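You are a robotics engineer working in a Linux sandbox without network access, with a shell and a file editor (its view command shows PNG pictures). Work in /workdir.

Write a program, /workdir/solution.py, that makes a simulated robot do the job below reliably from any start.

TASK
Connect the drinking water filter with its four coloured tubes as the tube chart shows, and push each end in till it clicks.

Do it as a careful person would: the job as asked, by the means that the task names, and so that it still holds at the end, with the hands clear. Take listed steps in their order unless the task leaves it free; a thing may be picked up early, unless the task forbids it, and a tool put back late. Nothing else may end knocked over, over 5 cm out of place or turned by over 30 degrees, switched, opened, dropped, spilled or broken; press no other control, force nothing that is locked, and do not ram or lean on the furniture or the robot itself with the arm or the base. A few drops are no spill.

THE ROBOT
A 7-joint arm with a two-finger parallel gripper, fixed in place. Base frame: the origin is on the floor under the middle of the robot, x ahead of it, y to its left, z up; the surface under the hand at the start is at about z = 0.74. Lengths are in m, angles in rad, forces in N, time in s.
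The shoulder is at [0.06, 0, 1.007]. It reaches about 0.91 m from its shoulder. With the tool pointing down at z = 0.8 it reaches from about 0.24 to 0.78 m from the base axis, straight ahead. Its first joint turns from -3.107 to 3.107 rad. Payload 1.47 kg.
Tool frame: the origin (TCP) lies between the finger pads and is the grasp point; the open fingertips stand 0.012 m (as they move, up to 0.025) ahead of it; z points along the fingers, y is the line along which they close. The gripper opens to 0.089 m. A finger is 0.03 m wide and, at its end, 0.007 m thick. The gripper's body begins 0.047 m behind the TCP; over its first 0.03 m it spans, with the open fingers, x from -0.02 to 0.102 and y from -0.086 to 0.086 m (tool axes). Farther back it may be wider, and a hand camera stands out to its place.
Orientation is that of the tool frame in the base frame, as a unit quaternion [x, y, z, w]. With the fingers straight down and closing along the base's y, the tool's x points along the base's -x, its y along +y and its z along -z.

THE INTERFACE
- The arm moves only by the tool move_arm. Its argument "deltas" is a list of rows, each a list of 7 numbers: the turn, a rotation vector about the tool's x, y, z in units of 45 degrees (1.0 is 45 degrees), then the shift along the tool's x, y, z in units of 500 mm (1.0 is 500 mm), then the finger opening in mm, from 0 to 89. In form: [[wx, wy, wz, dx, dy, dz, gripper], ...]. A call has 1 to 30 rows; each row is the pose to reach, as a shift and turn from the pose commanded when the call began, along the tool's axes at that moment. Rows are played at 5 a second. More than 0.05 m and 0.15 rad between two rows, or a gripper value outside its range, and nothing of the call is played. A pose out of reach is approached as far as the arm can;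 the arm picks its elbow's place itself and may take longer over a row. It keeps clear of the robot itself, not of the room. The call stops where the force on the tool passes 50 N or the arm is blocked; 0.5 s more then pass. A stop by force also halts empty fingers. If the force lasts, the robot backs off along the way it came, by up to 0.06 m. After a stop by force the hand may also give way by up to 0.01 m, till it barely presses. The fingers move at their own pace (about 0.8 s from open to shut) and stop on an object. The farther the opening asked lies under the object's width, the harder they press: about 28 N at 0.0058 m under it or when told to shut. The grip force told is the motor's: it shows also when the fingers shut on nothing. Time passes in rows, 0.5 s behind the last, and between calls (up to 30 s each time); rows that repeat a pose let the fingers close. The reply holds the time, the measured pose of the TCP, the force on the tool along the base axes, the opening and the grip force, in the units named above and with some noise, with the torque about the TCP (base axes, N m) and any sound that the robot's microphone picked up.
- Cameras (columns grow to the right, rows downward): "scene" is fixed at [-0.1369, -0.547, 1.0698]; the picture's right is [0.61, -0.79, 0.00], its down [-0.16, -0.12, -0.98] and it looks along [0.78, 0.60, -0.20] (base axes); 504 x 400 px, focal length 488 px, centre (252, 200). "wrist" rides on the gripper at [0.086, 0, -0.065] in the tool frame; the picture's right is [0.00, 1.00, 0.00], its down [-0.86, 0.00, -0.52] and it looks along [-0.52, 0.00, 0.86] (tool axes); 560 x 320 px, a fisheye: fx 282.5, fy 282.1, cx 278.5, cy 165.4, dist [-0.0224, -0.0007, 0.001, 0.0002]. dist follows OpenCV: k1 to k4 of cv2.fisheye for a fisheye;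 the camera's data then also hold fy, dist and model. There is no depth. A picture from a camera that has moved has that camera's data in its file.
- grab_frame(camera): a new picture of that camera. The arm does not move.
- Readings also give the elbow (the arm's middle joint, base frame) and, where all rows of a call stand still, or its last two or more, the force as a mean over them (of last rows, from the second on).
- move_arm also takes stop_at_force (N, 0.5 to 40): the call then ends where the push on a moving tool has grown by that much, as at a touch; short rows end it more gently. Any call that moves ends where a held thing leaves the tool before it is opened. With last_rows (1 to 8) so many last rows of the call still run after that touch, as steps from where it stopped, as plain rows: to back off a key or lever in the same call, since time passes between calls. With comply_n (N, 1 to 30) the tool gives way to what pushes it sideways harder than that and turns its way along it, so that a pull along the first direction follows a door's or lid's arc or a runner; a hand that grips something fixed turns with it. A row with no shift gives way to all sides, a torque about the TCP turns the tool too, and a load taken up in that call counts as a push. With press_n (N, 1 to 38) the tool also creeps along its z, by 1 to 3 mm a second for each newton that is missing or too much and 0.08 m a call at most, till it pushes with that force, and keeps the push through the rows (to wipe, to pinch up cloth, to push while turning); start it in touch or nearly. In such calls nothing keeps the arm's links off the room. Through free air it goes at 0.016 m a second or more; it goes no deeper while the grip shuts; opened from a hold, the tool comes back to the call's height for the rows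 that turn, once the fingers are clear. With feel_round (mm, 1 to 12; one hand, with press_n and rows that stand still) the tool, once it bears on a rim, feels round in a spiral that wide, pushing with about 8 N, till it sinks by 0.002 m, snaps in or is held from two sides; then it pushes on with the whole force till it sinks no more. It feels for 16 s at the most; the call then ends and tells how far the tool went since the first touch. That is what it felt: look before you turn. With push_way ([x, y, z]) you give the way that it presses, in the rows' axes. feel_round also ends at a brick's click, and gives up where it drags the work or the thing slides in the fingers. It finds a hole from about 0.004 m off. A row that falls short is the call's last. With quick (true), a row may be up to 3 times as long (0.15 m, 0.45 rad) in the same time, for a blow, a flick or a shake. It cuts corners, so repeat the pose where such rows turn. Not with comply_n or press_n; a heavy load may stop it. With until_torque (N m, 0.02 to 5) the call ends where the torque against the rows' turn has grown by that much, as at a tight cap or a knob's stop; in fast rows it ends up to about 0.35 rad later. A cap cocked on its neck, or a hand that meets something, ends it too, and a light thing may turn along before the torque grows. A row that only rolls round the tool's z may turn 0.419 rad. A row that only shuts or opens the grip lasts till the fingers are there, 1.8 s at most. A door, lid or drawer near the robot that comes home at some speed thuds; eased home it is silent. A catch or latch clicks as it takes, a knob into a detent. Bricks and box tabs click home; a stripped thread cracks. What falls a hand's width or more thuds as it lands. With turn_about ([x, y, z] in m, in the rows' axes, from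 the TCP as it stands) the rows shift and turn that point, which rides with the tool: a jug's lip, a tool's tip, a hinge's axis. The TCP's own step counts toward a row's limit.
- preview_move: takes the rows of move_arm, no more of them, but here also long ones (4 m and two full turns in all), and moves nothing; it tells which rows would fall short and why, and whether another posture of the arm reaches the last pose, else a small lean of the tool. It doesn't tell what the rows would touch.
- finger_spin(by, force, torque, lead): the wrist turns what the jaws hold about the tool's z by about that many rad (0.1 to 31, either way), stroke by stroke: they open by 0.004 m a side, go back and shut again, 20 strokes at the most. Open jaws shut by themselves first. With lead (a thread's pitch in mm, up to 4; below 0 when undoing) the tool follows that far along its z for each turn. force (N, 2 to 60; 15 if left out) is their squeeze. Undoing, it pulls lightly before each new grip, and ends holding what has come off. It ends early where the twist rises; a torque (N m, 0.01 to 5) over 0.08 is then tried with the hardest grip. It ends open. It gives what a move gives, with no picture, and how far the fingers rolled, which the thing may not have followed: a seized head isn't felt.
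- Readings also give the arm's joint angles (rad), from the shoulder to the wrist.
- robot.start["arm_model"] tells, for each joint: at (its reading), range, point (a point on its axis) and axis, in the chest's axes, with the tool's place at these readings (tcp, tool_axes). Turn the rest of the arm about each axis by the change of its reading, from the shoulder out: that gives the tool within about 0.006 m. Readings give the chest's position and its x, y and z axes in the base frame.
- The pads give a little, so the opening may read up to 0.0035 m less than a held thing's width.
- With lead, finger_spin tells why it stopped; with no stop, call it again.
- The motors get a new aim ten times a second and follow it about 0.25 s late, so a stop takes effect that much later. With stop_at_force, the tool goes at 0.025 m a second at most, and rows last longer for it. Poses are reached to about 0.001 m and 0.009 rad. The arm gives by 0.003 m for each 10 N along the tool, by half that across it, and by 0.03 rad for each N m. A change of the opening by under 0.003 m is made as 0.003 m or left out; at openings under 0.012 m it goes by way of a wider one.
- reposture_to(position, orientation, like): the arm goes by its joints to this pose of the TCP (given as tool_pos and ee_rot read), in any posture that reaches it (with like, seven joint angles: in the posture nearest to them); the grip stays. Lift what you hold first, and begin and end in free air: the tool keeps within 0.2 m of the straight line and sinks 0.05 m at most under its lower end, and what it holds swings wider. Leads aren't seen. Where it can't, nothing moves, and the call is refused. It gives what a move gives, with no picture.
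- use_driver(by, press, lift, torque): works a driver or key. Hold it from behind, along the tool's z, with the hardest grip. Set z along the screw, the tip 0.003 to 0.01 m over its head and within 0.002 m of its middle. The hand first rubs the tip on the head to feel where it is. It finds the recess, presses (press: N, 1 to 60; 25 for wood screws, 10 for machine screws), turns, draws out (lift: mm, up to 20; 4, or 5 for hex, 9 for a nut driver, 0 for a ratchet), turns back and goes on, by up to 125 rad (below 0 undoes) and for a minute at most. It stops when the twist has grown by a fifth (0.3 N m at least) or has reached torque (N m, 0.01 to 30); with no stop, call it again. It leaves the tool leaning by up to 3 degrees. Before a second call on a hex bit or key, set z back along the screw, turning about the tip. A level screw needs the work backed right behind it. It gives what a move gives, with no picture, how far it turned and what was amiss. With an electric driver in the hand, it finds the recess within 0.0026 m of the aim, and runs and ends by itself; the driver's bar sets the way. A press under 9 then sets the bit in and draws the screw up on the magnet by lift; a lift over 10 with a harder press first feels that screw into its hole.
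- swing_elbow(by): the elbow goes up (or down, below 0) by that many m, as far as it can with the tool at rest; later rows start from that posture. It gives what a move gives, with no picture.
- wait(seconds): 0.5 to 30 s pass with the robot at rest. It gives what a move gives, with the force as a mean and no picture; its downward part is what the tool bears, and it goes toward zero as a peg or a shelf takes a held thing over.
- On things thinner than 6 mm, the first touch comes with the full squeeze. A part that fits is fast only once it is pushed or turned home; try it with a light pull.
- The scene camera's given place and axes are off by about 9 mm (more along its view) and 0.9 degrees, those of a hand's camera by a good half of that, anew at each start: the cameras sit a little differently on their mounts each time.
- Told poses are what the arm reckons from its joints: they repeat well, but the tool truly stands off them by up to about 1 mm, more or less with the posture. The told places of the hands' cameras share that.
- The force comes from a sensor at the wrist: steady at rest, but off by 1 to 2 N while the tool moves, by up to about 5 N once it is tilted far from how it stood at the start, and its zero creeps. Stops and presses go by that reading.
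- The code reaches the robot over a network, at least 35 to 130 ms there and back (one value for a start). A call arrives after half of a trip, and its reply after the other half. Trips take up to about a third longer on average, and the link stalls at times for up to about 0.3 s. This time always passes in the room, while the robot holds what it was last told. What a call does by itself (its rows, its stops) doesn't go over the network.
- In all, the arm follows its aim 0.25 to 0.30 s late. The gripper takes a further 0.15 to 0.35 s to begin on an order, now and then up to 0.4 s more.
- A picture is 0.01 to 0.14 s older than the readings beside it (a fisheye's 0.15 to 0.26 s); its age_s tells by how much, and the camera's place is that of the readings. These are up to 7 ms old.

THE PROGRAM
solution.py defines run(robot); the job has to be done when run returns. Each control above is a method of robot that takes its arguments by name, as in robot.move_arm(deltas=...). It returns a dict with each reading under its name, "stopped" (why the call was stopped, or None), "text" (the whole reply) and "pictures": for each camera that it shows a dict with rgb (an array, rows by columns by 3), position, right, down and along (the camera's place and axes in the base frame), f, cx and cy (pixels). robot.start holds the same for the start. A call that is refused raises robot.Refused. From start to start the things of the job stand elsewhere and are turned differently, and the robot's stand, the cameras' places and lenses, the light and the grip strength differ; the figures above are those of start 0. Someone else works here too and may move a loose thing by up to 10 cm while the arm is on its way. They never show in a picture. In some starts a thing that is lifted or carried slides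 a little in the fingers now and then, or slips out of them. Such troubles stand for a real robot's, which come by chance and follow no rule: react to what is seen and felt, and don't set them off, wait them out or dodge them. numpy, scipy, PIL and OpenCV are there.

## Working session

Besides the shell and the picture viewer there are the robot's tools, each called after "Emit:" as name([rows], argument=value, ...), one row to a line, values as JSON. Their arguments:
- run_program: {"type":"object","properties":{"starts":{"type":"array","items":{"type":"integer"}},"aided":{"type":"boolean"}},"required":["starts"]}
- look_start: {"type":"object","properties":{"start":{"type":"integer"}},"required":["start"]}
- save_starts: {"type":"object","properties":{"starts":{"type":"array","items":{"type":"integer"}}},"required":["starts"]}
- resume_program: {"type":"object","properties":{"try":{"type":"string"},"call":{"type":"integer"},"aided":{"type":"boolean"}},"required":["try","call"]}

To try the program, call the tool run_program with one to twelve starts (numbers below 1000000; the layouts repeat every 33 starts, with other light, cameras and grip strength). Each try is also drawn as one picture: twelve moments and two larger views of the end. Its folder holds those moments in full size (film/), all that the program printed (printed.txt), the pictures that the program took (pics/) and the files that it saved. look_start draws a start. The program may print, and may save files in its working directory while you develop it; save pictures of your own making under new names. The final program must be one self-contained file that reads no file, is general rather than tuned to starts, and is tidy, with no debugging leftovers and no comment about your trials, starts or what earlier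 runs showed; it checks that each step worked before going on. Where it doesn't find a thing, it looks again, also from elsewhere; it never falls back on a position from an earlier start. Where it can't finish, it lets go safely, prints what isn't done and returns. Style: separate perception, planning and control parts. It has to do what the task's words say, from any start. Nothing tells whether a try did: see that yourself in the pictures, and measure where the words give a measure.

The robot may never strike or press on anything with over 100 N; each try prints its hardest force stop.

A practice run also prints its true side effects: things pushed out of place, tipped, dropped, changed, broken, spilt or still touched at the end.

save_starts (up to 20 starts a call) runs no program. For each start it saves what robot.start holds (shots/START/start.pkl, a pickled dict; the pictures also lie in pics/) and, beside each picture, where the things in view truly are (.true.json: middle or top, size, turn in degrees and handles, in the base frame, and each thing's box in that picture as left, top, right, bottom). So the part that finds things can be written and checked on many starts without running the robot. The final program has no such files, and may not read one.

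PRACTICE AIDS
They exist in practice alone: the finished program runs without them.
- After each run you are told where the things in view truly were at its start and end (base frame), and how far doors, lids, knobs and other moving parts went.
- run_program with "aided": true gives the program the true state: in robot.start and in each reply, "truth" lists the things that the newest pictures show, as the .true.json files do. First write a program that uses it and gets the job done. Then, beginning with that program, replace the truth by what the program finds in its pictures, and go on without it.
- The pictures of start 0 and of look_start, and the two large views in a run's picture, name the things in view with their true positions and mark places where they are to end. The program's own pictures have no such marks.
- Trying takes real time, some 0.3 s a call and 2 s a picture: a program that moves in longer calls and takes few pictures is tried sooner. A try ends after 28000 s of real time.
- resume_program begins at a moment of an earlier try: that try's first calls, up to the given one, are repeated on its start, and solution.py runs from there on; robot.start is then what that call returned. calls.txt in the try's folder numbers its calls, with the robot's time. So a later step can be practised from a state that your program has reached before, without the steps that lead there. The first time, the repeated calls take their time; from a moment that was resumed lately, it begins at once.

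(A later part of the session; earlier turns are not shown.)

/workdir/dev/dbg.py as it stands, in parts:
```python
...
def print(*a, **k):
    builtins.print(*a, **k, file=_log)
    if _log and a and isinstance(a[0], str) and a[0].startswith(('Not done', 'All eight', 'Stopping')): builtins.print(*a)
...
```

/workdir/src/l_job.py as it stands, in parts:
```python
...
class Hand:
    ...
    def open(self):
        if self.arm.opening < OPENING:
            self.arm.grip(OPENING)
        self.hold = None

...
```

View /workdir/viz/a.png

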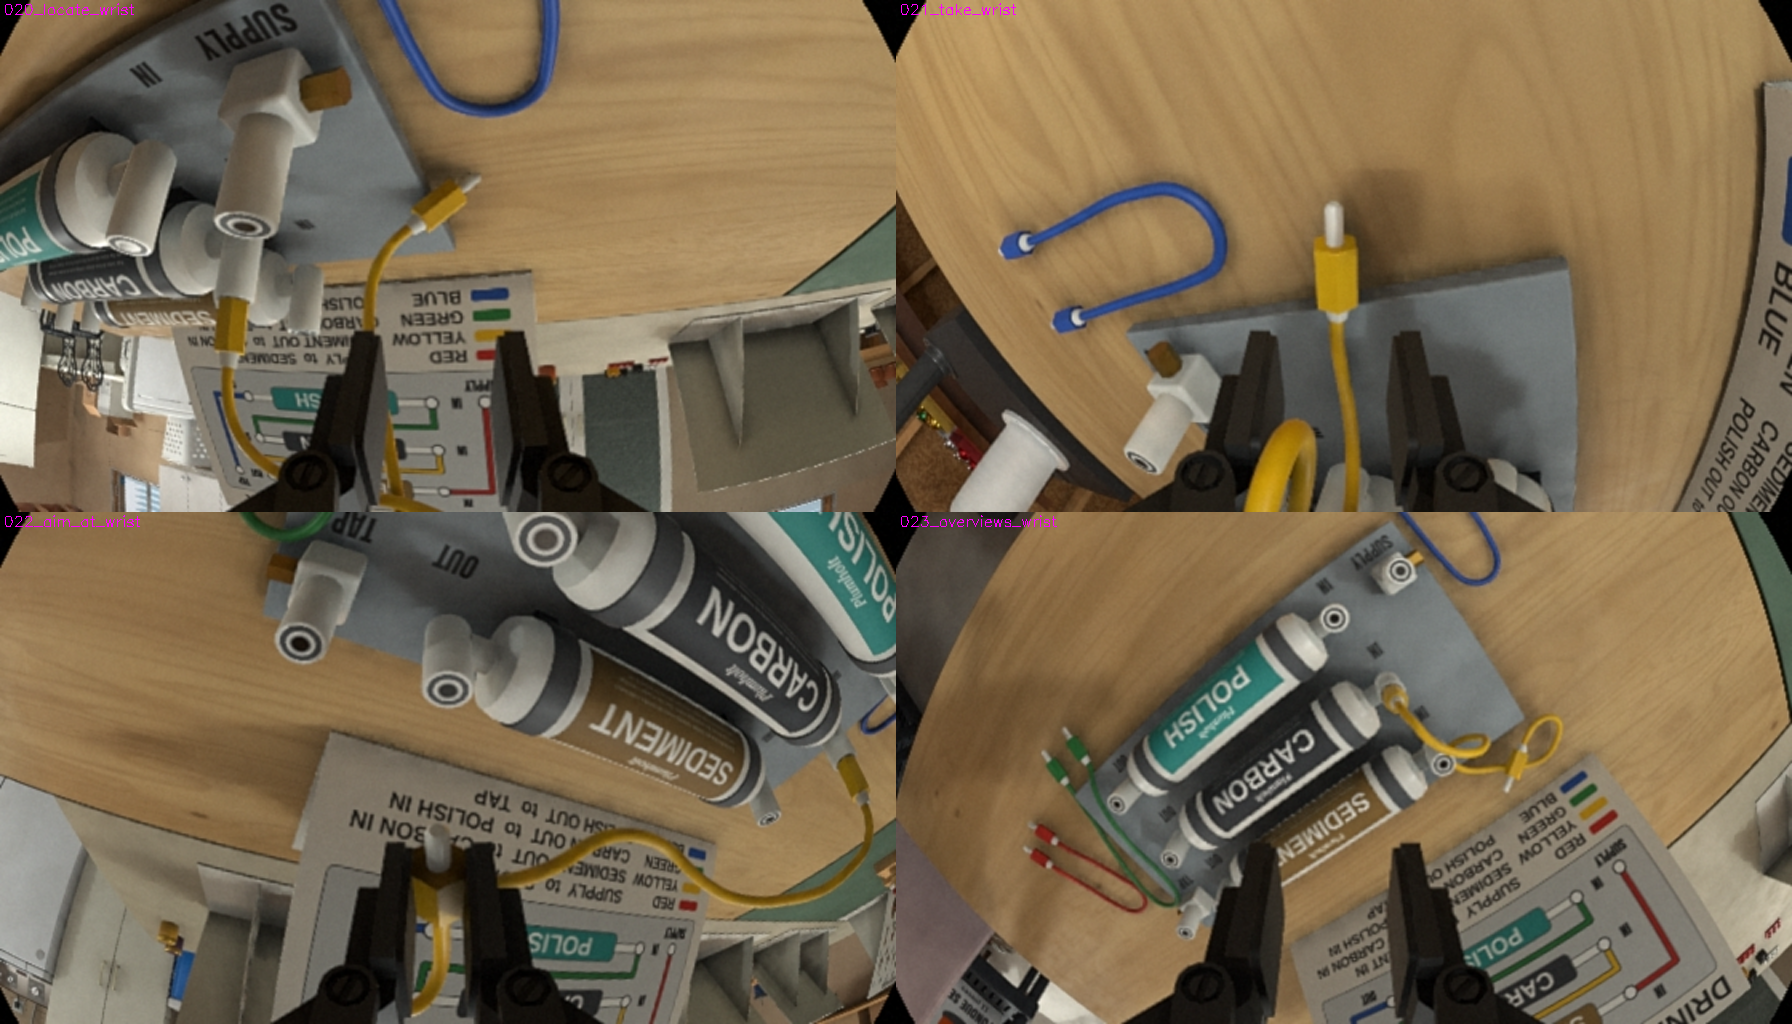

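```bash
cd /workdir && cat dev/dbg.py && ls runs | tr '\n' ' ' && ls runs/035_start88 | head -30 && cat > tk.py <<'E'
import glob,re,sys
import numpy as np
rows=[]
for d in sorted(glob.glob('runs/0*')):
    n=int(d[5:8])
    if n<int(sys.argv[1]): continue
    try: L=open(d+'/log.txt').read().split('\n')
    except: continue
    for i,l in enumerate(L):
        m=re.search(r'END take (\w+) m([\d.]+) .*tilt ([\d.-]+) err \[(.*?)\] true yaw ([\d.-]+) tilt (\d+)',l)
        if m:
            err=np.array(m[4].split(),float)
            nxt=next((x for x in L[i+1:] if x.startswith('The ') or 'PLUGGED' in x or 'END take' in x or 'STATE' in x),'')
            rows.append((d,i,m[1],float(m[2]),float(m[3]),float(m[6]),np.linalg.norm(err),nxt[:70]))
print(len(rows))
for r in rows:
    if abs(r[4]-r[5])>7 or r[6]>3: print(r[0][5:],r[1],r[2],r[3],r[4],r[5],round(r[6],1),r[7])
E
python tk.py 17
```

```text
import pickle, sys
np.set_printoptions(suppress=True, precision=4, linewidth=200)
CAP = 1800
class Cap(Exception): pass
DBG = {"n": 0, "truth": None}
import builtins, os
_log = None if sys.argv[0].endswith('.py') and os.path.exists('mklib.sh') or sys.argv[0] in ('-', '-c') and os.path.exists('mklib.sh') else open('log.txt', 'w', buffering=1)
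def print(*a, **k):
    builtins.print(*a, **k, file=_log)
    if _log and a and isinstance(a[0], str) and a[0].startswith(('Not done', 'All eight', 'Stopping')): builtins.print(*a)
def dbg_move(s, goal):
    r = s.reply
    if r['t'] > CAP: raise Cap()
    extra = [l for l in r['text'].split('\n') if l.split(':')[0] not in ('t','mean force','tool_pos','ee_rot','contact_force','ft_torque','gripper_width','grip_force','joint angles','elbow','chest position','chest axes',"joints allow a turn about the tool's z of")]
    print('   t=%.1f' % r['t'], s.pose.position.round(4), np.degrees(s.pose.angles).round().astype(int), 'err', ((s.pose.position - goal.position) * 1000).round(1), 'F', r['contact_force'], 'T', r['ft_torque'], 'w', r['gripper_width'], 'q', np.round(r['joint angles'], 1), 'el %.2f' % r['elbow'][2], *extra)
def dbg_state(job):
    DBG['states'] = DBG.get('states', 0) + 1
    sc = job.scene
    print(' STATE', DBG['states'], 'call', DBG.get('calls'))
    pickle.dump(dict(mount=job.eyes.mount, cast=job.eyes.cast, pose=sc.filter.pose, plugged=sc.plugged, places={t.colour: p for t, p in sc.places.items()}, hanging={t.colour: (e.shoulder, e.axis, c) for t, (e, c) in sc.hanging.items()}, az=job.arm.aim.angles[0]), open('state%02d.pk' % DBG['states'], 'wb'))
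def dbg_pic(arm, reply, mount, cast, name=None, cam='wrist'):
    f = sys._getframe(2)
    while f.f_code.co_name in ('look_from', '<listcomp>'): f = f.f_back
    name = name or f.f_code.co_name
    print('   pic', DBG['n'] + 1, name, *[l for l in reply['text'].split('\n') if 'heard' in l]); DBG['n'] += 1; DBG['truth'] = reply.get('truth')
    pickle.dump({'pic': dict(reply['pictures'][cam]), 'p': arm.pose.position, 'R': arm.pose.frame, 'truth': reply.get('truth'), 'w': arm.width, 'mount': mount, 'cast': cast}, open('%03d_%s_%s.pkl' % (DBG['n'], name, cam), 'wb'))
def dbg_end(e, col, tag=''):
    T = [t for t in DBG['truth'] or [] if t['name'] == col + ' tube end']
    c = e.shoulder - 0.0054 * e.axis
    s = ''
    if T:
        t = min(T, key=lambda t: np.linalg.norm(t['centre'] - c)); s = 'err %s true yaw %s tilt %s' % (np.round((c - t['centre']) * 1000, 1), t.get('yaw'), t.get('tilt'))
    print(' END', tag, col, 'm%.2f' % e.match, e.shoulder.round(4), 'az+90 %.0f' % np.degrees(wrap(np.arctan2(e.axis[1], e.axis[0]) + np.pi / 2)), 'tilt %.1f' % np.degrees(np.arccos(-e.axis[2])), s)
004_start4 005_start0 006_start4 007_start4 008_start4 009_start4 010_start4 011_start4 012_start4 013_start4 014_start1 014_start10 014_start12 015_start1 015_start10 015_start12 016_start1 016_start10 016_start12 016_start14 016_start3 016_start8 017_start0 017_start10 017_start12 017_start13 017_start16 017_start2 017_start20 017_start22 017_start26 017_start5 017_start7 017_start9 018_start10 018_start12 018_start13 018_start16 018_start20 018_start9 019_start0 019_start3 019_start4 019_start8 020_start0 020_start10 020_start11 020_start13 020_start15 020_start16 020_start20 020_start22 020_start27 020_start30 020_start6 020_start9 021_start30 022_start16 022_start22 022_start28 023_start11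 023_start15 023_start16 023_start17 023_start18 023_start20 023_start22 023_start26 023_start27 023_start28 023_start30 023_start7 024_start15 024_start16 024_start19 024_start20 024_start21 024_start23 024_start24 024_start25 024_start27 024_start28 024_start31 024_start7 025_start20 026_start20 027_start29 027_start32 027_start33 027_start40 027_start45 027_start49 027_start53 027_start55 027_start58 027_start59 027_start60 027_start61 028_start33 029_start33 030_start33 031_start33 032_start49 033_start49 034_start49 035_start66 035_start67 035_start76 035_start82 035_start86 035_start88 035_start91 035_start92 035_start93 035_start94 035_start96 035_start97 001_overviews_wrist.pkl
002_survey_wrist.pkl
003_survey_wrist.pkl
004_survey_wrist.pkl
005_survey_wrist.pkl
006_survey_wrist.pkl
007_locate_wrist.pkl
008_locate_wrist.pkl
009_take_wrist.pkl
010_locate_wrist.pkl
011_locate_wrist.pkl
012_take_wrist.pkl
013_plug_first_wrist.pkl
014_aim_at_wrist.pkl
015_confirm_wrist.pkl
016_trace_wrist.pkl
017_trace_wrist.pkl
018_trace_wrist.pkl
019_locate_wrist.pkl
020_locate_wrist.pkl
021_take_wrist.pkl
022_aim_at_wrist.pkl
023_overviews_wrist.pkl
024_trace_wrist.pkl
025_trace_wrist.pkl
026_trace_wrist.pkl
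027_locate_wrist.pkl
028_locate_wrist.pkl
029_locate_wrist.pkl
030_locate_wrist.pkl
738
017_start10 219 yellow 0.86 89.8 87.0 4.2  END take yellow m0.79 [0.5141 0.2247 0.756 ] az+90 96 tilt 93.6 err [
017_start10 346 yellow 0.55 39.6 69.0 76.4 The yellow tube: the end is not where it was.
017_start10 751 red 0.71 12.5 16.0 10.5 The red tube: the end is not where it was.
017_start13 262 green 0.52 21.2 17.0 27.9 The green tube: the end is not where it was.
017_start16 284 green 0.55 44.4 30.0 3.2 The green tube: it is caught on the way.
017_start16 706 red 0.91 89.9 90.0 3.2 The red tube: something is in the fingers' way.
017_start16 745 blue 0.91 89.9 90.0 3.0 
017_start20 111 yellow 0.83 9.2 9.0 3.0  PLUGGED yellow SEDIMENT OUT 1 0.0015000000000000005
017_start20 254 green 0.53 39.8 33.0 24.5 The green tube: the end is not where it was.
017_start20 276 green 0.85 15.2 14.0 3.2 The green tube: it is caught on the way.
017_start20 693 blue 0.82 17.3 17.0 3.1  PLUGGED blue TAP 1 0.002
017_start26 351 green 0.77 25.7 20.0 5.8  PLUGGED green CARBON OUT 0 inf
017_start7 321 green 0.62 24.8 51.0 10.2 The green tube: something is in the fingers' way.
020_start15 234 green 0.73 90.0 94.0 3.3 The green tube: something is in the fingers' way.
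020_start16 108 yellow 0.53 31.2 45.0 54.6 The yellow tube: the end is not where it was.
020_start16 159 yellow 0.46 24.8 32.0 30.7 The yellow tube: the end is not where it was.
020_start16 289 green 0.57 53.5 54.0 6.0 The green tube: the end is not where it was.
020_start16 312 green 0.65 44.8 70.0 79.2 The green tube: the end is not where it was.
020_start16 757 green 0.56 38.5 53.0 39.6 The green tube: the end is not where it was.
020_start16 781 green 0.74 48.8 45.0 5.1 The green tube: something is in the fingers' way.
020_start20 108 yellow 0.85 34.5 32.0 3.9  PLUGGED yellow SEDIMENT OUT 1 0.002
020_start20 295 green 0.88 35.6 34.0 3.1  PLUGGED green CARBON OUT 1 0.0035000000000000005
020_start22 133 yellow 0.62 52.2 52.0 20.5 The yellow tube: the end is not where it was.
020_start22 150 yellow 0.61 45.5 79.0 53.2 The yellow tube: the end is not where it was.
020_start27 104 yellow 0.58 15.6 53.0 7.8 The yellow tube: the end is not where it was.
020_start27 125 yellow 0.48 7.7 25.0 69.0 The yellow tube: the end is not where it was.
020_start27 147 yellow 0.39 30.7 14.0 68.9 The yellow tube: the end is not where it was.
020_start6 103 yellow 0.37 24.9 6.0 10.3 The yellow tube: the end is not where it was.
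023_start15 336 green 0.59 18.4 32.0 68.0 The green tube: the end is not where it was.
023_start16 131 yellow 0.6 34.5 45.0 89.7 The yellow tube: the end is not where it was.
023_start20 117 yellow 0.79 49.7 45.0 3.1  PLUGGED yellow SEDIMENT OUT 1 0.0015000000000000005
023_start20 343 green 0.86 13.7 15.0 3.1  PLUGGED green CARBON OUT 1 0.0024999999999999996
023_start20 702 blue 0.83 11.7 12.0 3.1  PLUGGED blue TAP 1 0.0015000000000000005
023_start26 510 red 0.84 11.0 12.0 3.4  PLUGGED red SEDIMENT IN 1 0.0005
023_start28 155 yellow 0.63 54.4 74.0 35.0 The yellow tube: the end is not where it was.
023_start28 281 yellow 0.41 63.0 47.0 9.0 The yellow tube: the end is not where it was.
023_start30 218 green 0.89 89.9 98.0 2.6  PLUGGED green POLISH IN 1 0.0005
024_start15 141 yellow 0.8 5.1 6.0 3.1  PLUGGED yellow SEDIMENT OUT 1 0.0
024_start15 277 green 0.72 90.0 90.0 3.4 The green tube: something is in the fingers' way.
024_start16 338 green 0.63 57.1 47.0 14.3 The green tube: the end is not where it was.
024_start20 120 yellow 0.82 20.3 19.0 3.1  PLUGGED yellow SEDIMENT OUT 1 0.0015000000000000005
024_start20 422 green 0.46 40.5 81.0 5.5 The green tube: the end is not where it was.
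024_start20 462 green 0.65 48.4 97.0 30.7 The green tube: the end is not where it was.
024_start20 791 blue 0.78 17.0 16.0 3.4  PLUGGED blue TAP 1 0.002
024_start20 965 green 0.62 52.6 9.0 23.6 The green tube: the end is not where it was.
024_start27 368 green 0.66 9.8 6.0 3.6  PLUGGED green CARBON OUT 1 0.0005
027_start33 62 yellow 0.5 90.0 96.0 3.9 The yellow tube: something is in the fingers' way.
027_start49 559 green 0.66 57.0 51.0 3.8 The green tube: the fingers have not caught it.
027_start49 1094 green 0.56 56.3 55.0 8.6 The green tube: the fingers have not caught it.
027_start49 1196 green 0.64 47.3 48.0 9.1 The green tube: the fingers have not caught it.
027_start60 327 green 0.73 29.5 24.0 3.1  PLUGGED green CARBON OUT 1 0.002
027_start61 143 yellow 0.54 74.0 63.0 3.2 The yellow tube: the end is not where it was.
027_start61 174 yellow 0.64 61.0 54.0 3.3 The yellow tube: something is in the fingers' way.
035_start82 340 green 0.59 62.5 51.0 5.9 The green tube: it is caught on the way.
035_start86 616 blue 0.91 89.8 96.0 3.5  PLUGGED blue POLISH OUT 1 0.001
035_start88 176 yellow 0.64 51.9 87.0 7.1 The yellow tube: the port is not felt.
```

```bash
cd /workdir && cat >> tk.py <<'E'
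print('----')
for r in sorted(rows,key=lambda r:r[3]):
    if r[3]<0.75 and 'not where' not in r[7] and int(r[0][5:8])>=20: print(r[0][5:],r[1],r[2],r[3],r[4],r[5],round(r[6],1),r[7][:50])
E
python tk.py 17 | sed -n '/----/,$p'; cat src/h_room.py src/k_arm.py
```

```text
----
027_start33 62 yellow 0.5 90.0 96.0 3.9 The yellow tube: something is in the fingers' way.
027_start49 1094 green 0.56 56.3 55.0 8.6 The green tube: the fingers have not caught it.
035_start82 340 green 0.59 62.5 51.0 5.9 The green tube: it is caught on the way.
027_start49 1196 green 0.64 47.3 48.0 9.1 The green tube: the fingers have not caught it.
027_start61 174 yellow 0.64 61.0 54.0 3.3 The yellow tube: something is in the fingers' way.
035_start88 176 yellow 0.64 51.9 87.0 7.1 The yellow tube: the port is not felt.
024_start27 368 green 0.66 9.8 6.0 3.6  PLUGGED green CARBON OUT 1 0.0005
027_start49 559 green 0.66 57.0 51.0 3.8 The green tube: the fingers have not caught it.
024_start28 123 yellow 0.67 71.7 68.0 1.9  PLUGGED yellow SEDIMENT OUT 1 0.001
020_start20 273 green 0.68 58.6 59.0 2.3 The green tube: something is in the fingers' way.
020_start16 809 green 0.71 36.6 36.0 2.4 The green tube: it is caught on the way.
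024_start19 255 green 0.71 90.0 90.0 2.5 The green tube: something is in the fingers' way.
035_start86 728 blue 0.71 17.6 16.0 1.7  PLUGGED blue TAP 1 0.001
035_start93 350 green 0.71 17.6 14.0 1.3  PLUGGED green CARBON OUT 1 0.002
024_start15 277 green 0.72 90.0 90.0 3.4 The green tube: something is in the fingers' way.
027_start32 344 green 0.72 13.5 12.0 1.5  PLUGGED green CARBON OUT 1 0.002
035_start94 125 yellow 0.72 68.1 70.0 2.1  PLUGGED yellow SEDIMENT OUT 1 0.0005
020_start0 55 yellow 0.73 90.0 90.0 1.7 The yellow tube: the fingers have not caught it.
020_start11 392 red 0.73 90.0 90.0 1.7 The red tube: something is in the fingers' way.
020_start11 416 red 0.73 90.0 90.0 1.5 The red tube: something is in the fingers' way.
020_start11 729 red 0.73 90.0 92.0 1.5 The red tube: something is in the fingers' way.
020_start15 234 green 0.73 90.0 94.0 3.3 The green tube: something is in the fingers' way.
027_start58 342 green 0.73 8.5 8.0 0.6  PLUGGED green CARBON OUT 1 0.001
027_start60 327 green 0.73 29.5 24.0 3.1  PLUGGED green CARBON OUT 1 0.002
020_start11 903 red 0.74 90.0 93.0 1.1 The red tube: something is in the fingers' way.
020_start15 312 green 0.74 95.5 94.0 1.2  END take green m0.89 [0.3692 0.036  0.7472] az+90
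020_start16 781 green 0.74 48.8 45.0 5.1 The green tube: something is in the fingers' way.

def arch(first, second, length):
    """Points along a tube of this length that runs between two ends."""
    a, b = (end.shoulder - 0.033 * end.axis for end in (first, second))
    t = np.linspace(0, 1, 40)[:, None]
    for reach in np.arange(0.02, 0.3, 0.01):
        points = (1 - t) ** 3 * a + 3 * (1 - t) * t * ((1 - t) * (a - reach * first.axis) + t * (b - reach * second.axis)) + t ** 3 * b
        if np.linalg.norm(np.diff(points, axis=0), axis=1).sum() > length:
            break
    return points


def hanging_tube(tube, plug, end):
    """Points that cover where a half-connected tube is likely to be: two legs up to a bend that leans outwards."""
    out, t = heading(azimuth_of(end.middle - plug.middle)), np.linspace(0, 1, 24)[:, None]
    bends = [plug.shoulder + tube.reach * (out + lean * np.cross(UP, out)) + tube.rise * (1 - abs(lean)) * UP for lean in (-0.2, 0, 0.2)]
    legs = [(leg.shoulder - 0.033 * leg.axis, -0.18 * tube.length * leg.axis) for leg in (plug, end)]
    return np.concatenate([(1 - t * t) * foot + 2 * t * (1 - t) * way + t * t * bend for foot, way in legs for bend in bends])


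Hanging = namedtuple("Hanging", "end course")


class Room:
    """What the hand has to keep off: solid things, and the tubes, which give way."""

    def __init__(self, filter_, ends=(), tubes=(), arches=()):
        self.filter, self.ends, self.tube_points, self.arches = filter_, list(ends), list(tubes), list(arches)
        self.sleeves = np.array([end.shoulder - d * end.axis for end in ends for d in (0.003, 0.013, 0.023)]).reshape(-1, 3)
        self.tubes = cKDTree(np.concatenate([np.zeros((1, 3)), *tubes]))

    def adding(self, ends=(), tubes=()):
        return Room(self.filter, self.ends + list(ends), self.tube_points + list(tubes), self.arches)

    def floor(self, point):
        """The height of the board or the table under a point."""
        x, y, _ = np.abs(self.filter.to_local(point))
        return self.filter.table_z + (BOARD_HEIGHT if x < 0.112 and y < 0.215 else 0.0)

    def solid(self, points):
        """Distance from the table, the filter, the sleeves and the chart."""
        x, y, z = np.moveaxis(self.filter.to_local(points), -1, 0)
        row, mirrored, side = x - np.clip(np.rint(x / 0.072), -1, 1) * 0.072, x * np.sign(y) + 0.072, np.abs(y)

        def outside(*gaps):
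            return np.sqrt(sum(np.maximum(gap, 0) ** 2 for gap in gaps))

        parts = [z, outside(np.abs(x) - 0.112, side - 0.215, z - BOARD_HEIGHT),
                 outside(np.hypot(row, z - 0.045) - 0.027, side - 0.108),
                 outside(np.hypot(row, side - 0.125) - 0.0105, z - PORT_HEIGHT),
                 outside(np.hypot(mirrored, side - 0.185) - 0.0105, z - PORT_HEIGHT),
                 outside(np.abs(mirrored) - 0.014, np.abs(side - 0.192) - 0.021, z - 0.042),
                 outside(0.94 * (0.135 - x) + 0.34 * z, side - 0.3, z - 0.28)]
        parts += [np.linalg.norm(points - sleeve, axis=-1) - 0.009 for sleeve in self.sleeves]
        return np.min(parts, axis=0)

    def soft(self, points):
        """Distance from the tubes; a finished arch counts as thicker the higher it is, as it may lean to a side."""
        distances = [self.tubes.query(points, distance_upper_bound=0.1)[0]]
        for course in self.arches:
            gaps = cdist(points.reshape(-1, 3), course) - ARCH_SWAY * (course[:, 2] - course[0, 2])
            distances.append(gaps.min(1).reshape(points.shape[:-1]))
        return np.min(distances, axis=0) - TUBE_RADIUS

    def gaps(self, poses):
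        """For each pose and each ball of the hand: the gap to the solid things, and to the tubes."""
        balls = hand_balls(OPENING)
        centres = np.array([pose.at(balls[:, :3]) for pose in poses])
        return self.solid(centres) - balls[:, 3], self.soft(centres) - balls[:, 3]

    def tightness(self, poses, pad_gap=0.002):
        """For each pose: 0 with room all round the hand, more where it is tight, infinite where it collides."""
        solid, soft = self.gaps(poses)
        pads, rest = solid[:, :PADS].min(1), solid[:, PADS:].min(1)
        cost = (2 * np.clip(1 - rest / 0.015, 0, 1) ** 2 + np.clip(1 - soft.min(1) / 0.012, 0, 3.5) ** 2
                + 4 * np.clip(-soft[:, :PADS].min(1) / 0.002, 0, 1))
        return np.where((pads < pad_gap) | (rest < 0.003), np.inf, cost + 0.7 * np.clip(1 - (pads - pad_gap) / 0.006, 0, 1))



class Scene:
    """What is known of the filter and the tubes."""

    def __init__(self, filter_):
        self.filter, self.plugged, self.proud = filter_, set(), set()
        self.places = {tube: [] for tube in TUBES}
        self.lying = {tube: np.zeros((0, 3)) for tube in TUBES}
        self.hanging = {}

    def plugs(self, tube):
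        return [End(self.filter.port(port), -UP) for port in tube.ports if port in self.plugged]

    def record(self, port, height):
        """Keep how high a sleeve stands in a port: home, proud of it, or not there at all."""
        self.plugged = self.plugged | {port} if np.isfinite(height) else self.plugged - {port}
        self.proud = self.proud | {port} if HOME_HEIGHT < height < np.inf else self.proud - {port}

    def move_filter(self, filter_):
        def motion(points):
            return filter_.to_base(self.filter.to_local(points))

        self.hanging = {tube: Hanging(end.moved(motion), motion(course)) for tube, (end, course) in self.hanging.items()}
        self.filter = filter_

    def move_hanging(self, tube, angle, shift=0.0):
        """Keep that a half-connected tube has been turned about its plug, and its free end shifted."""
        (plug,), (end, course) = self.plugs(tube), self.hanging[tube]

        def motion(points):
            nearness = np.clip(1 - np.linalg.norm(points - end.middle, axis=-1, keepdims=True) / 0.2, 0, 1)
            return plug.shoulder + (points - plug.shoulder) @ turn(UP * angle).T + nearness * shift

        self.hanging[tube] = Hanging(End(motion(end.shoulder), turn(UP * angle) @ end.axis), motion(course))

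    def crowding(self, tube, top):
        """For each of AZIMUTHS: how much a plugged tube leads towards a hand at its port."""
        return 3 * np.maximum(np.cos(AZIMUTHS - azimuth_of(self.course(tube).mean(0) - top)), 0)

    def course(self, tube):
        """Points along a tube."""
        plugs = self.plugs(tube)
        if len(plugs) == 2:
            return arch(*plugs, tube.length)
        return self.hanging[tube].course if plugs else self.lying[tube]

    def room(self, without=None):
        tubes = [tube for tube in TUBES if tube is not without]
        ends = [plug for tube in TUBES for plug in self.plugs(tube)]
        ends += [self.hanging[tube].end for tube in tubes if len(self.plugs(tube)) == 1]
        return Room(self.filter, ends, [self.course(tube) for tube in tubes if len(self.plugs(tube)) < 2],
                    [self.course(tube) for tube in tubes if len(self.plugs(tube)) == 2])

    def free(self, points):
        """Whether a loose end or tube can be at these points."""
        x, y, z = points.T
        inside = (x > 0.15) & (x < 0.95) & (np.abs(y) < 0.6) & (z > self.filter.table_z) & (z < 1.03)
        plugs = [End(self.filter.port(port) + UP * height, -UP) for port in self.plugged for height in (0.0, 0.008)]
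        inside[inside] = Room(self.filter, plugs).solid(points[inside]) > 0.003
        return inside

    def note(self, views):
        """Keep what some views show of the tubes that lie on the table."""
        for tube in TUBES:
            if not self.plugs(tube):
                old = self.lying[tube]
                unseen = np.isnan([view.values(view.clear, old) for view in views]).sum(0) > len(views) - 2
                seen = lying_tube(views, tube.colour, self.filter.table_z + 0.005, self.free)
                self.lying[tube] = np.concatenate([old[unseen], seen])

# --------------------------------------------------------------------------------------------------------------
# Control: the arm, the eyes, the hand and the job
# --------------------------------------------------------------------------------------------------------------

class Trouble(Exception):
    """A step did not work out."""


class Arm:
    """Moves the hand through poses and keeps the newest readings."""

    def __init__(self, robot):
        self.robot, self.clicks = robot, 0
        self.opening = min(robot.start["gripper_width"], 0.089)
        if robot.start["grip_force"] > 10: self.opening = 0.0  #DBG
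        self._read(robot.start, azimuth_of(robot.start["tool_pos"] - SHOULDER) - robot.start["joint angles"][6])
        self.aim = self.pose

    def _read(self, reply, azimuth):
        self.reply = reply
        self.clicks += any(line.startswith("heard") and ("snap" in line or "click" in line) for line in reply["text"].splitlines())
        self.width = reply["gripper_width"]
        self.wrench = np.array([reply["contact_force"], reply["ft_torque"]], float)
        self.pose = Pose(reply["tool_pos"], hand_angles(Rotation.from_quat(reply["ee_rot"]).as_matrix()))
        self.pose.angles[0] = azimuth + wrap(self.pose.angles[0] - azimuth)

    def _rows(self, poses):
        return [[*map(float, Rotation.from_matrix(self.aim.frame.T @ pose.frame).as_rotvec() / (np.pi / 4)),
                 *map(float, (pose.position - self.aim.position) @ self.aim.frame / 0.5), self.opening * 1000]
                for pose in poses]

    def play(self, poses, **options):
        """Run through poses; False if the arm stopped or fell short."""
        poses = [pose for a, b in zip([self.aim] + poses, poses) for pose in a.towards(b, 0.048, 0.145)]
        for first in range(0, len(poses), 30):
            part = poses[first:first + 30]
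            self._read(self.robot.move_arm(deltas=self._rows(part), **options), part[len(part) // 2].angles[0])
            dbg_move(self, part[-1])  #DBG
            if self.reply["stopped"] or "out of reach" in self.reply["text"]:
                self.aim = self.pose
                return False
            self.aim = part[-1]
        return True

    def go(self, goal, rest=0, step=0.04, **options):
        return self.play(self.aim.towards(goal, step) + [goal] * rest, **options)

    def reached(self, poses):
        """The number of the pose that the hand is nearest to."""
        return int(np.argmin([pose.distance(self.pose) for pose in poses]))

    def feel(self, poses, force=4):
        """Run slowly through poses; False where something resists twice, as a single stop may be the sensor's drift."""
        stuck = None
        while not self.play(poses, stop_at_force=force):
            if not self.reply["stopped"] or stuck and stuck.distance(self.pose) < 0.02:
                return False
            stuck, poses = self.pose, poses[self.reached(poses):]
        return True

    def follow(self, route, room):
        """Run along a route, feeling the way near tubes and just after; go back where something resists."""
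        route = [self.aim] + route + route[-1:] * 2
        near = room.gaps(route)[1].min(1) < 0.012
        for careful, part in itertools.groupby(range(1, len(route)), lambda i: near[max(i - 3, 0):i + 1].any()):
            poses = [route[i] for i in part]
            if not (self.feel(poses) if careful else self.play(poses)):
                if self.reply["stopped"]:
                    print("   RESISTS")  #DBG
                    self.play(route[:max(self.reached(route), 1)][::-1])
                return False
        return True

    def settled_wrench(self):
        """The force and the torque at rest, as a mean of a few readings."""
        readings = [self.robot.wait(seconds=0.5) for _ in range(3)]
        return np.mean([[reading["contact_force"], reading["ft_torque"]] for reading in readings], axis=0)

    def grip(self, opening):
        self.opening = opening
        self.play([self.aim] * 4)

    def drifted(self):
        """Whether the elbow or the wrist has wandered off the upright posture, as they do over many moves."""
        joints = self.reply["joint angles"]
        return abs(joints[2]) > 0.9 or abs(joints[4]) > 1.7 or abs(joints[6] + self.aim.angles[0] - self.aim.bearing()) > 1.7

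    def rise(self, room):
        """Take the hand up into free air; where a tube holds it, slip out sideways first."""
        if self.follow(plan_route(self.aim, station_over(self.aim), room), room) or self.pose.position[2] > STATION_Z - 0.06:
            return
        start = self.aim
        for way in (0.0, -1.0, -1j, 1j, 1.0):
            aside = start.shifted(0.07 * abs(way) * heading(start.angles[0] + np.angle(way))).in_reach()
            route = [start] + through(start, aside, aside.shifted(UP * (STATION_Z - aside.position[2])).in_reach())
            solid = room.gaps(route)[0].min(1)
            if solid.min() >= min(solid[0], 0.005):
                if self.feel(route) or self.pose.position[2] > STATION_Z - 0.06:
                    return
                print("   HELD", way)  #DBG
                self.play(route[:max(self.reached(route), 1)][::-1])
        raise Trouble("the hand is caught")

    def straighten(self, pose, room):
        """Rise into free air and go to a pose there, arriving with the elbow up."""
        self.rise(room)
        like = [pose.bearing(), 0.0, 0.0, 1.8, 0.0, 1.3, pose.bearing() - pose.angles[0]]
        try:
            reply = self.robot.reposture_to(position=pose.position.tolist(), like=[float(angle) for angle in like],
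                                            orientation=Rotation.from_matrix(pose.frame).as_quat().tolist())
        except self.robot.Refused as refusal:
            print("The arm keeps its posture:", refusal)
            return
        self._read(reply, pose.angles[0])
        print("   reposture")  #DBG
        dbg_move(self, pose)  #DBG
        self.aim = self.pose if reply["stopped"] else pose

    def travel(self, goal, room):
        """Take the empty hand to a goal and let it settle there; False if it did not get there."""
        if not self.drifted() and self.follow(plan_route(self.aim, goal, room), room) and not self.drifted():
            return True
        self.straighten(station_over(goal), room)
        return self.follow(plan_route(self.aim, goal, room), room)
```

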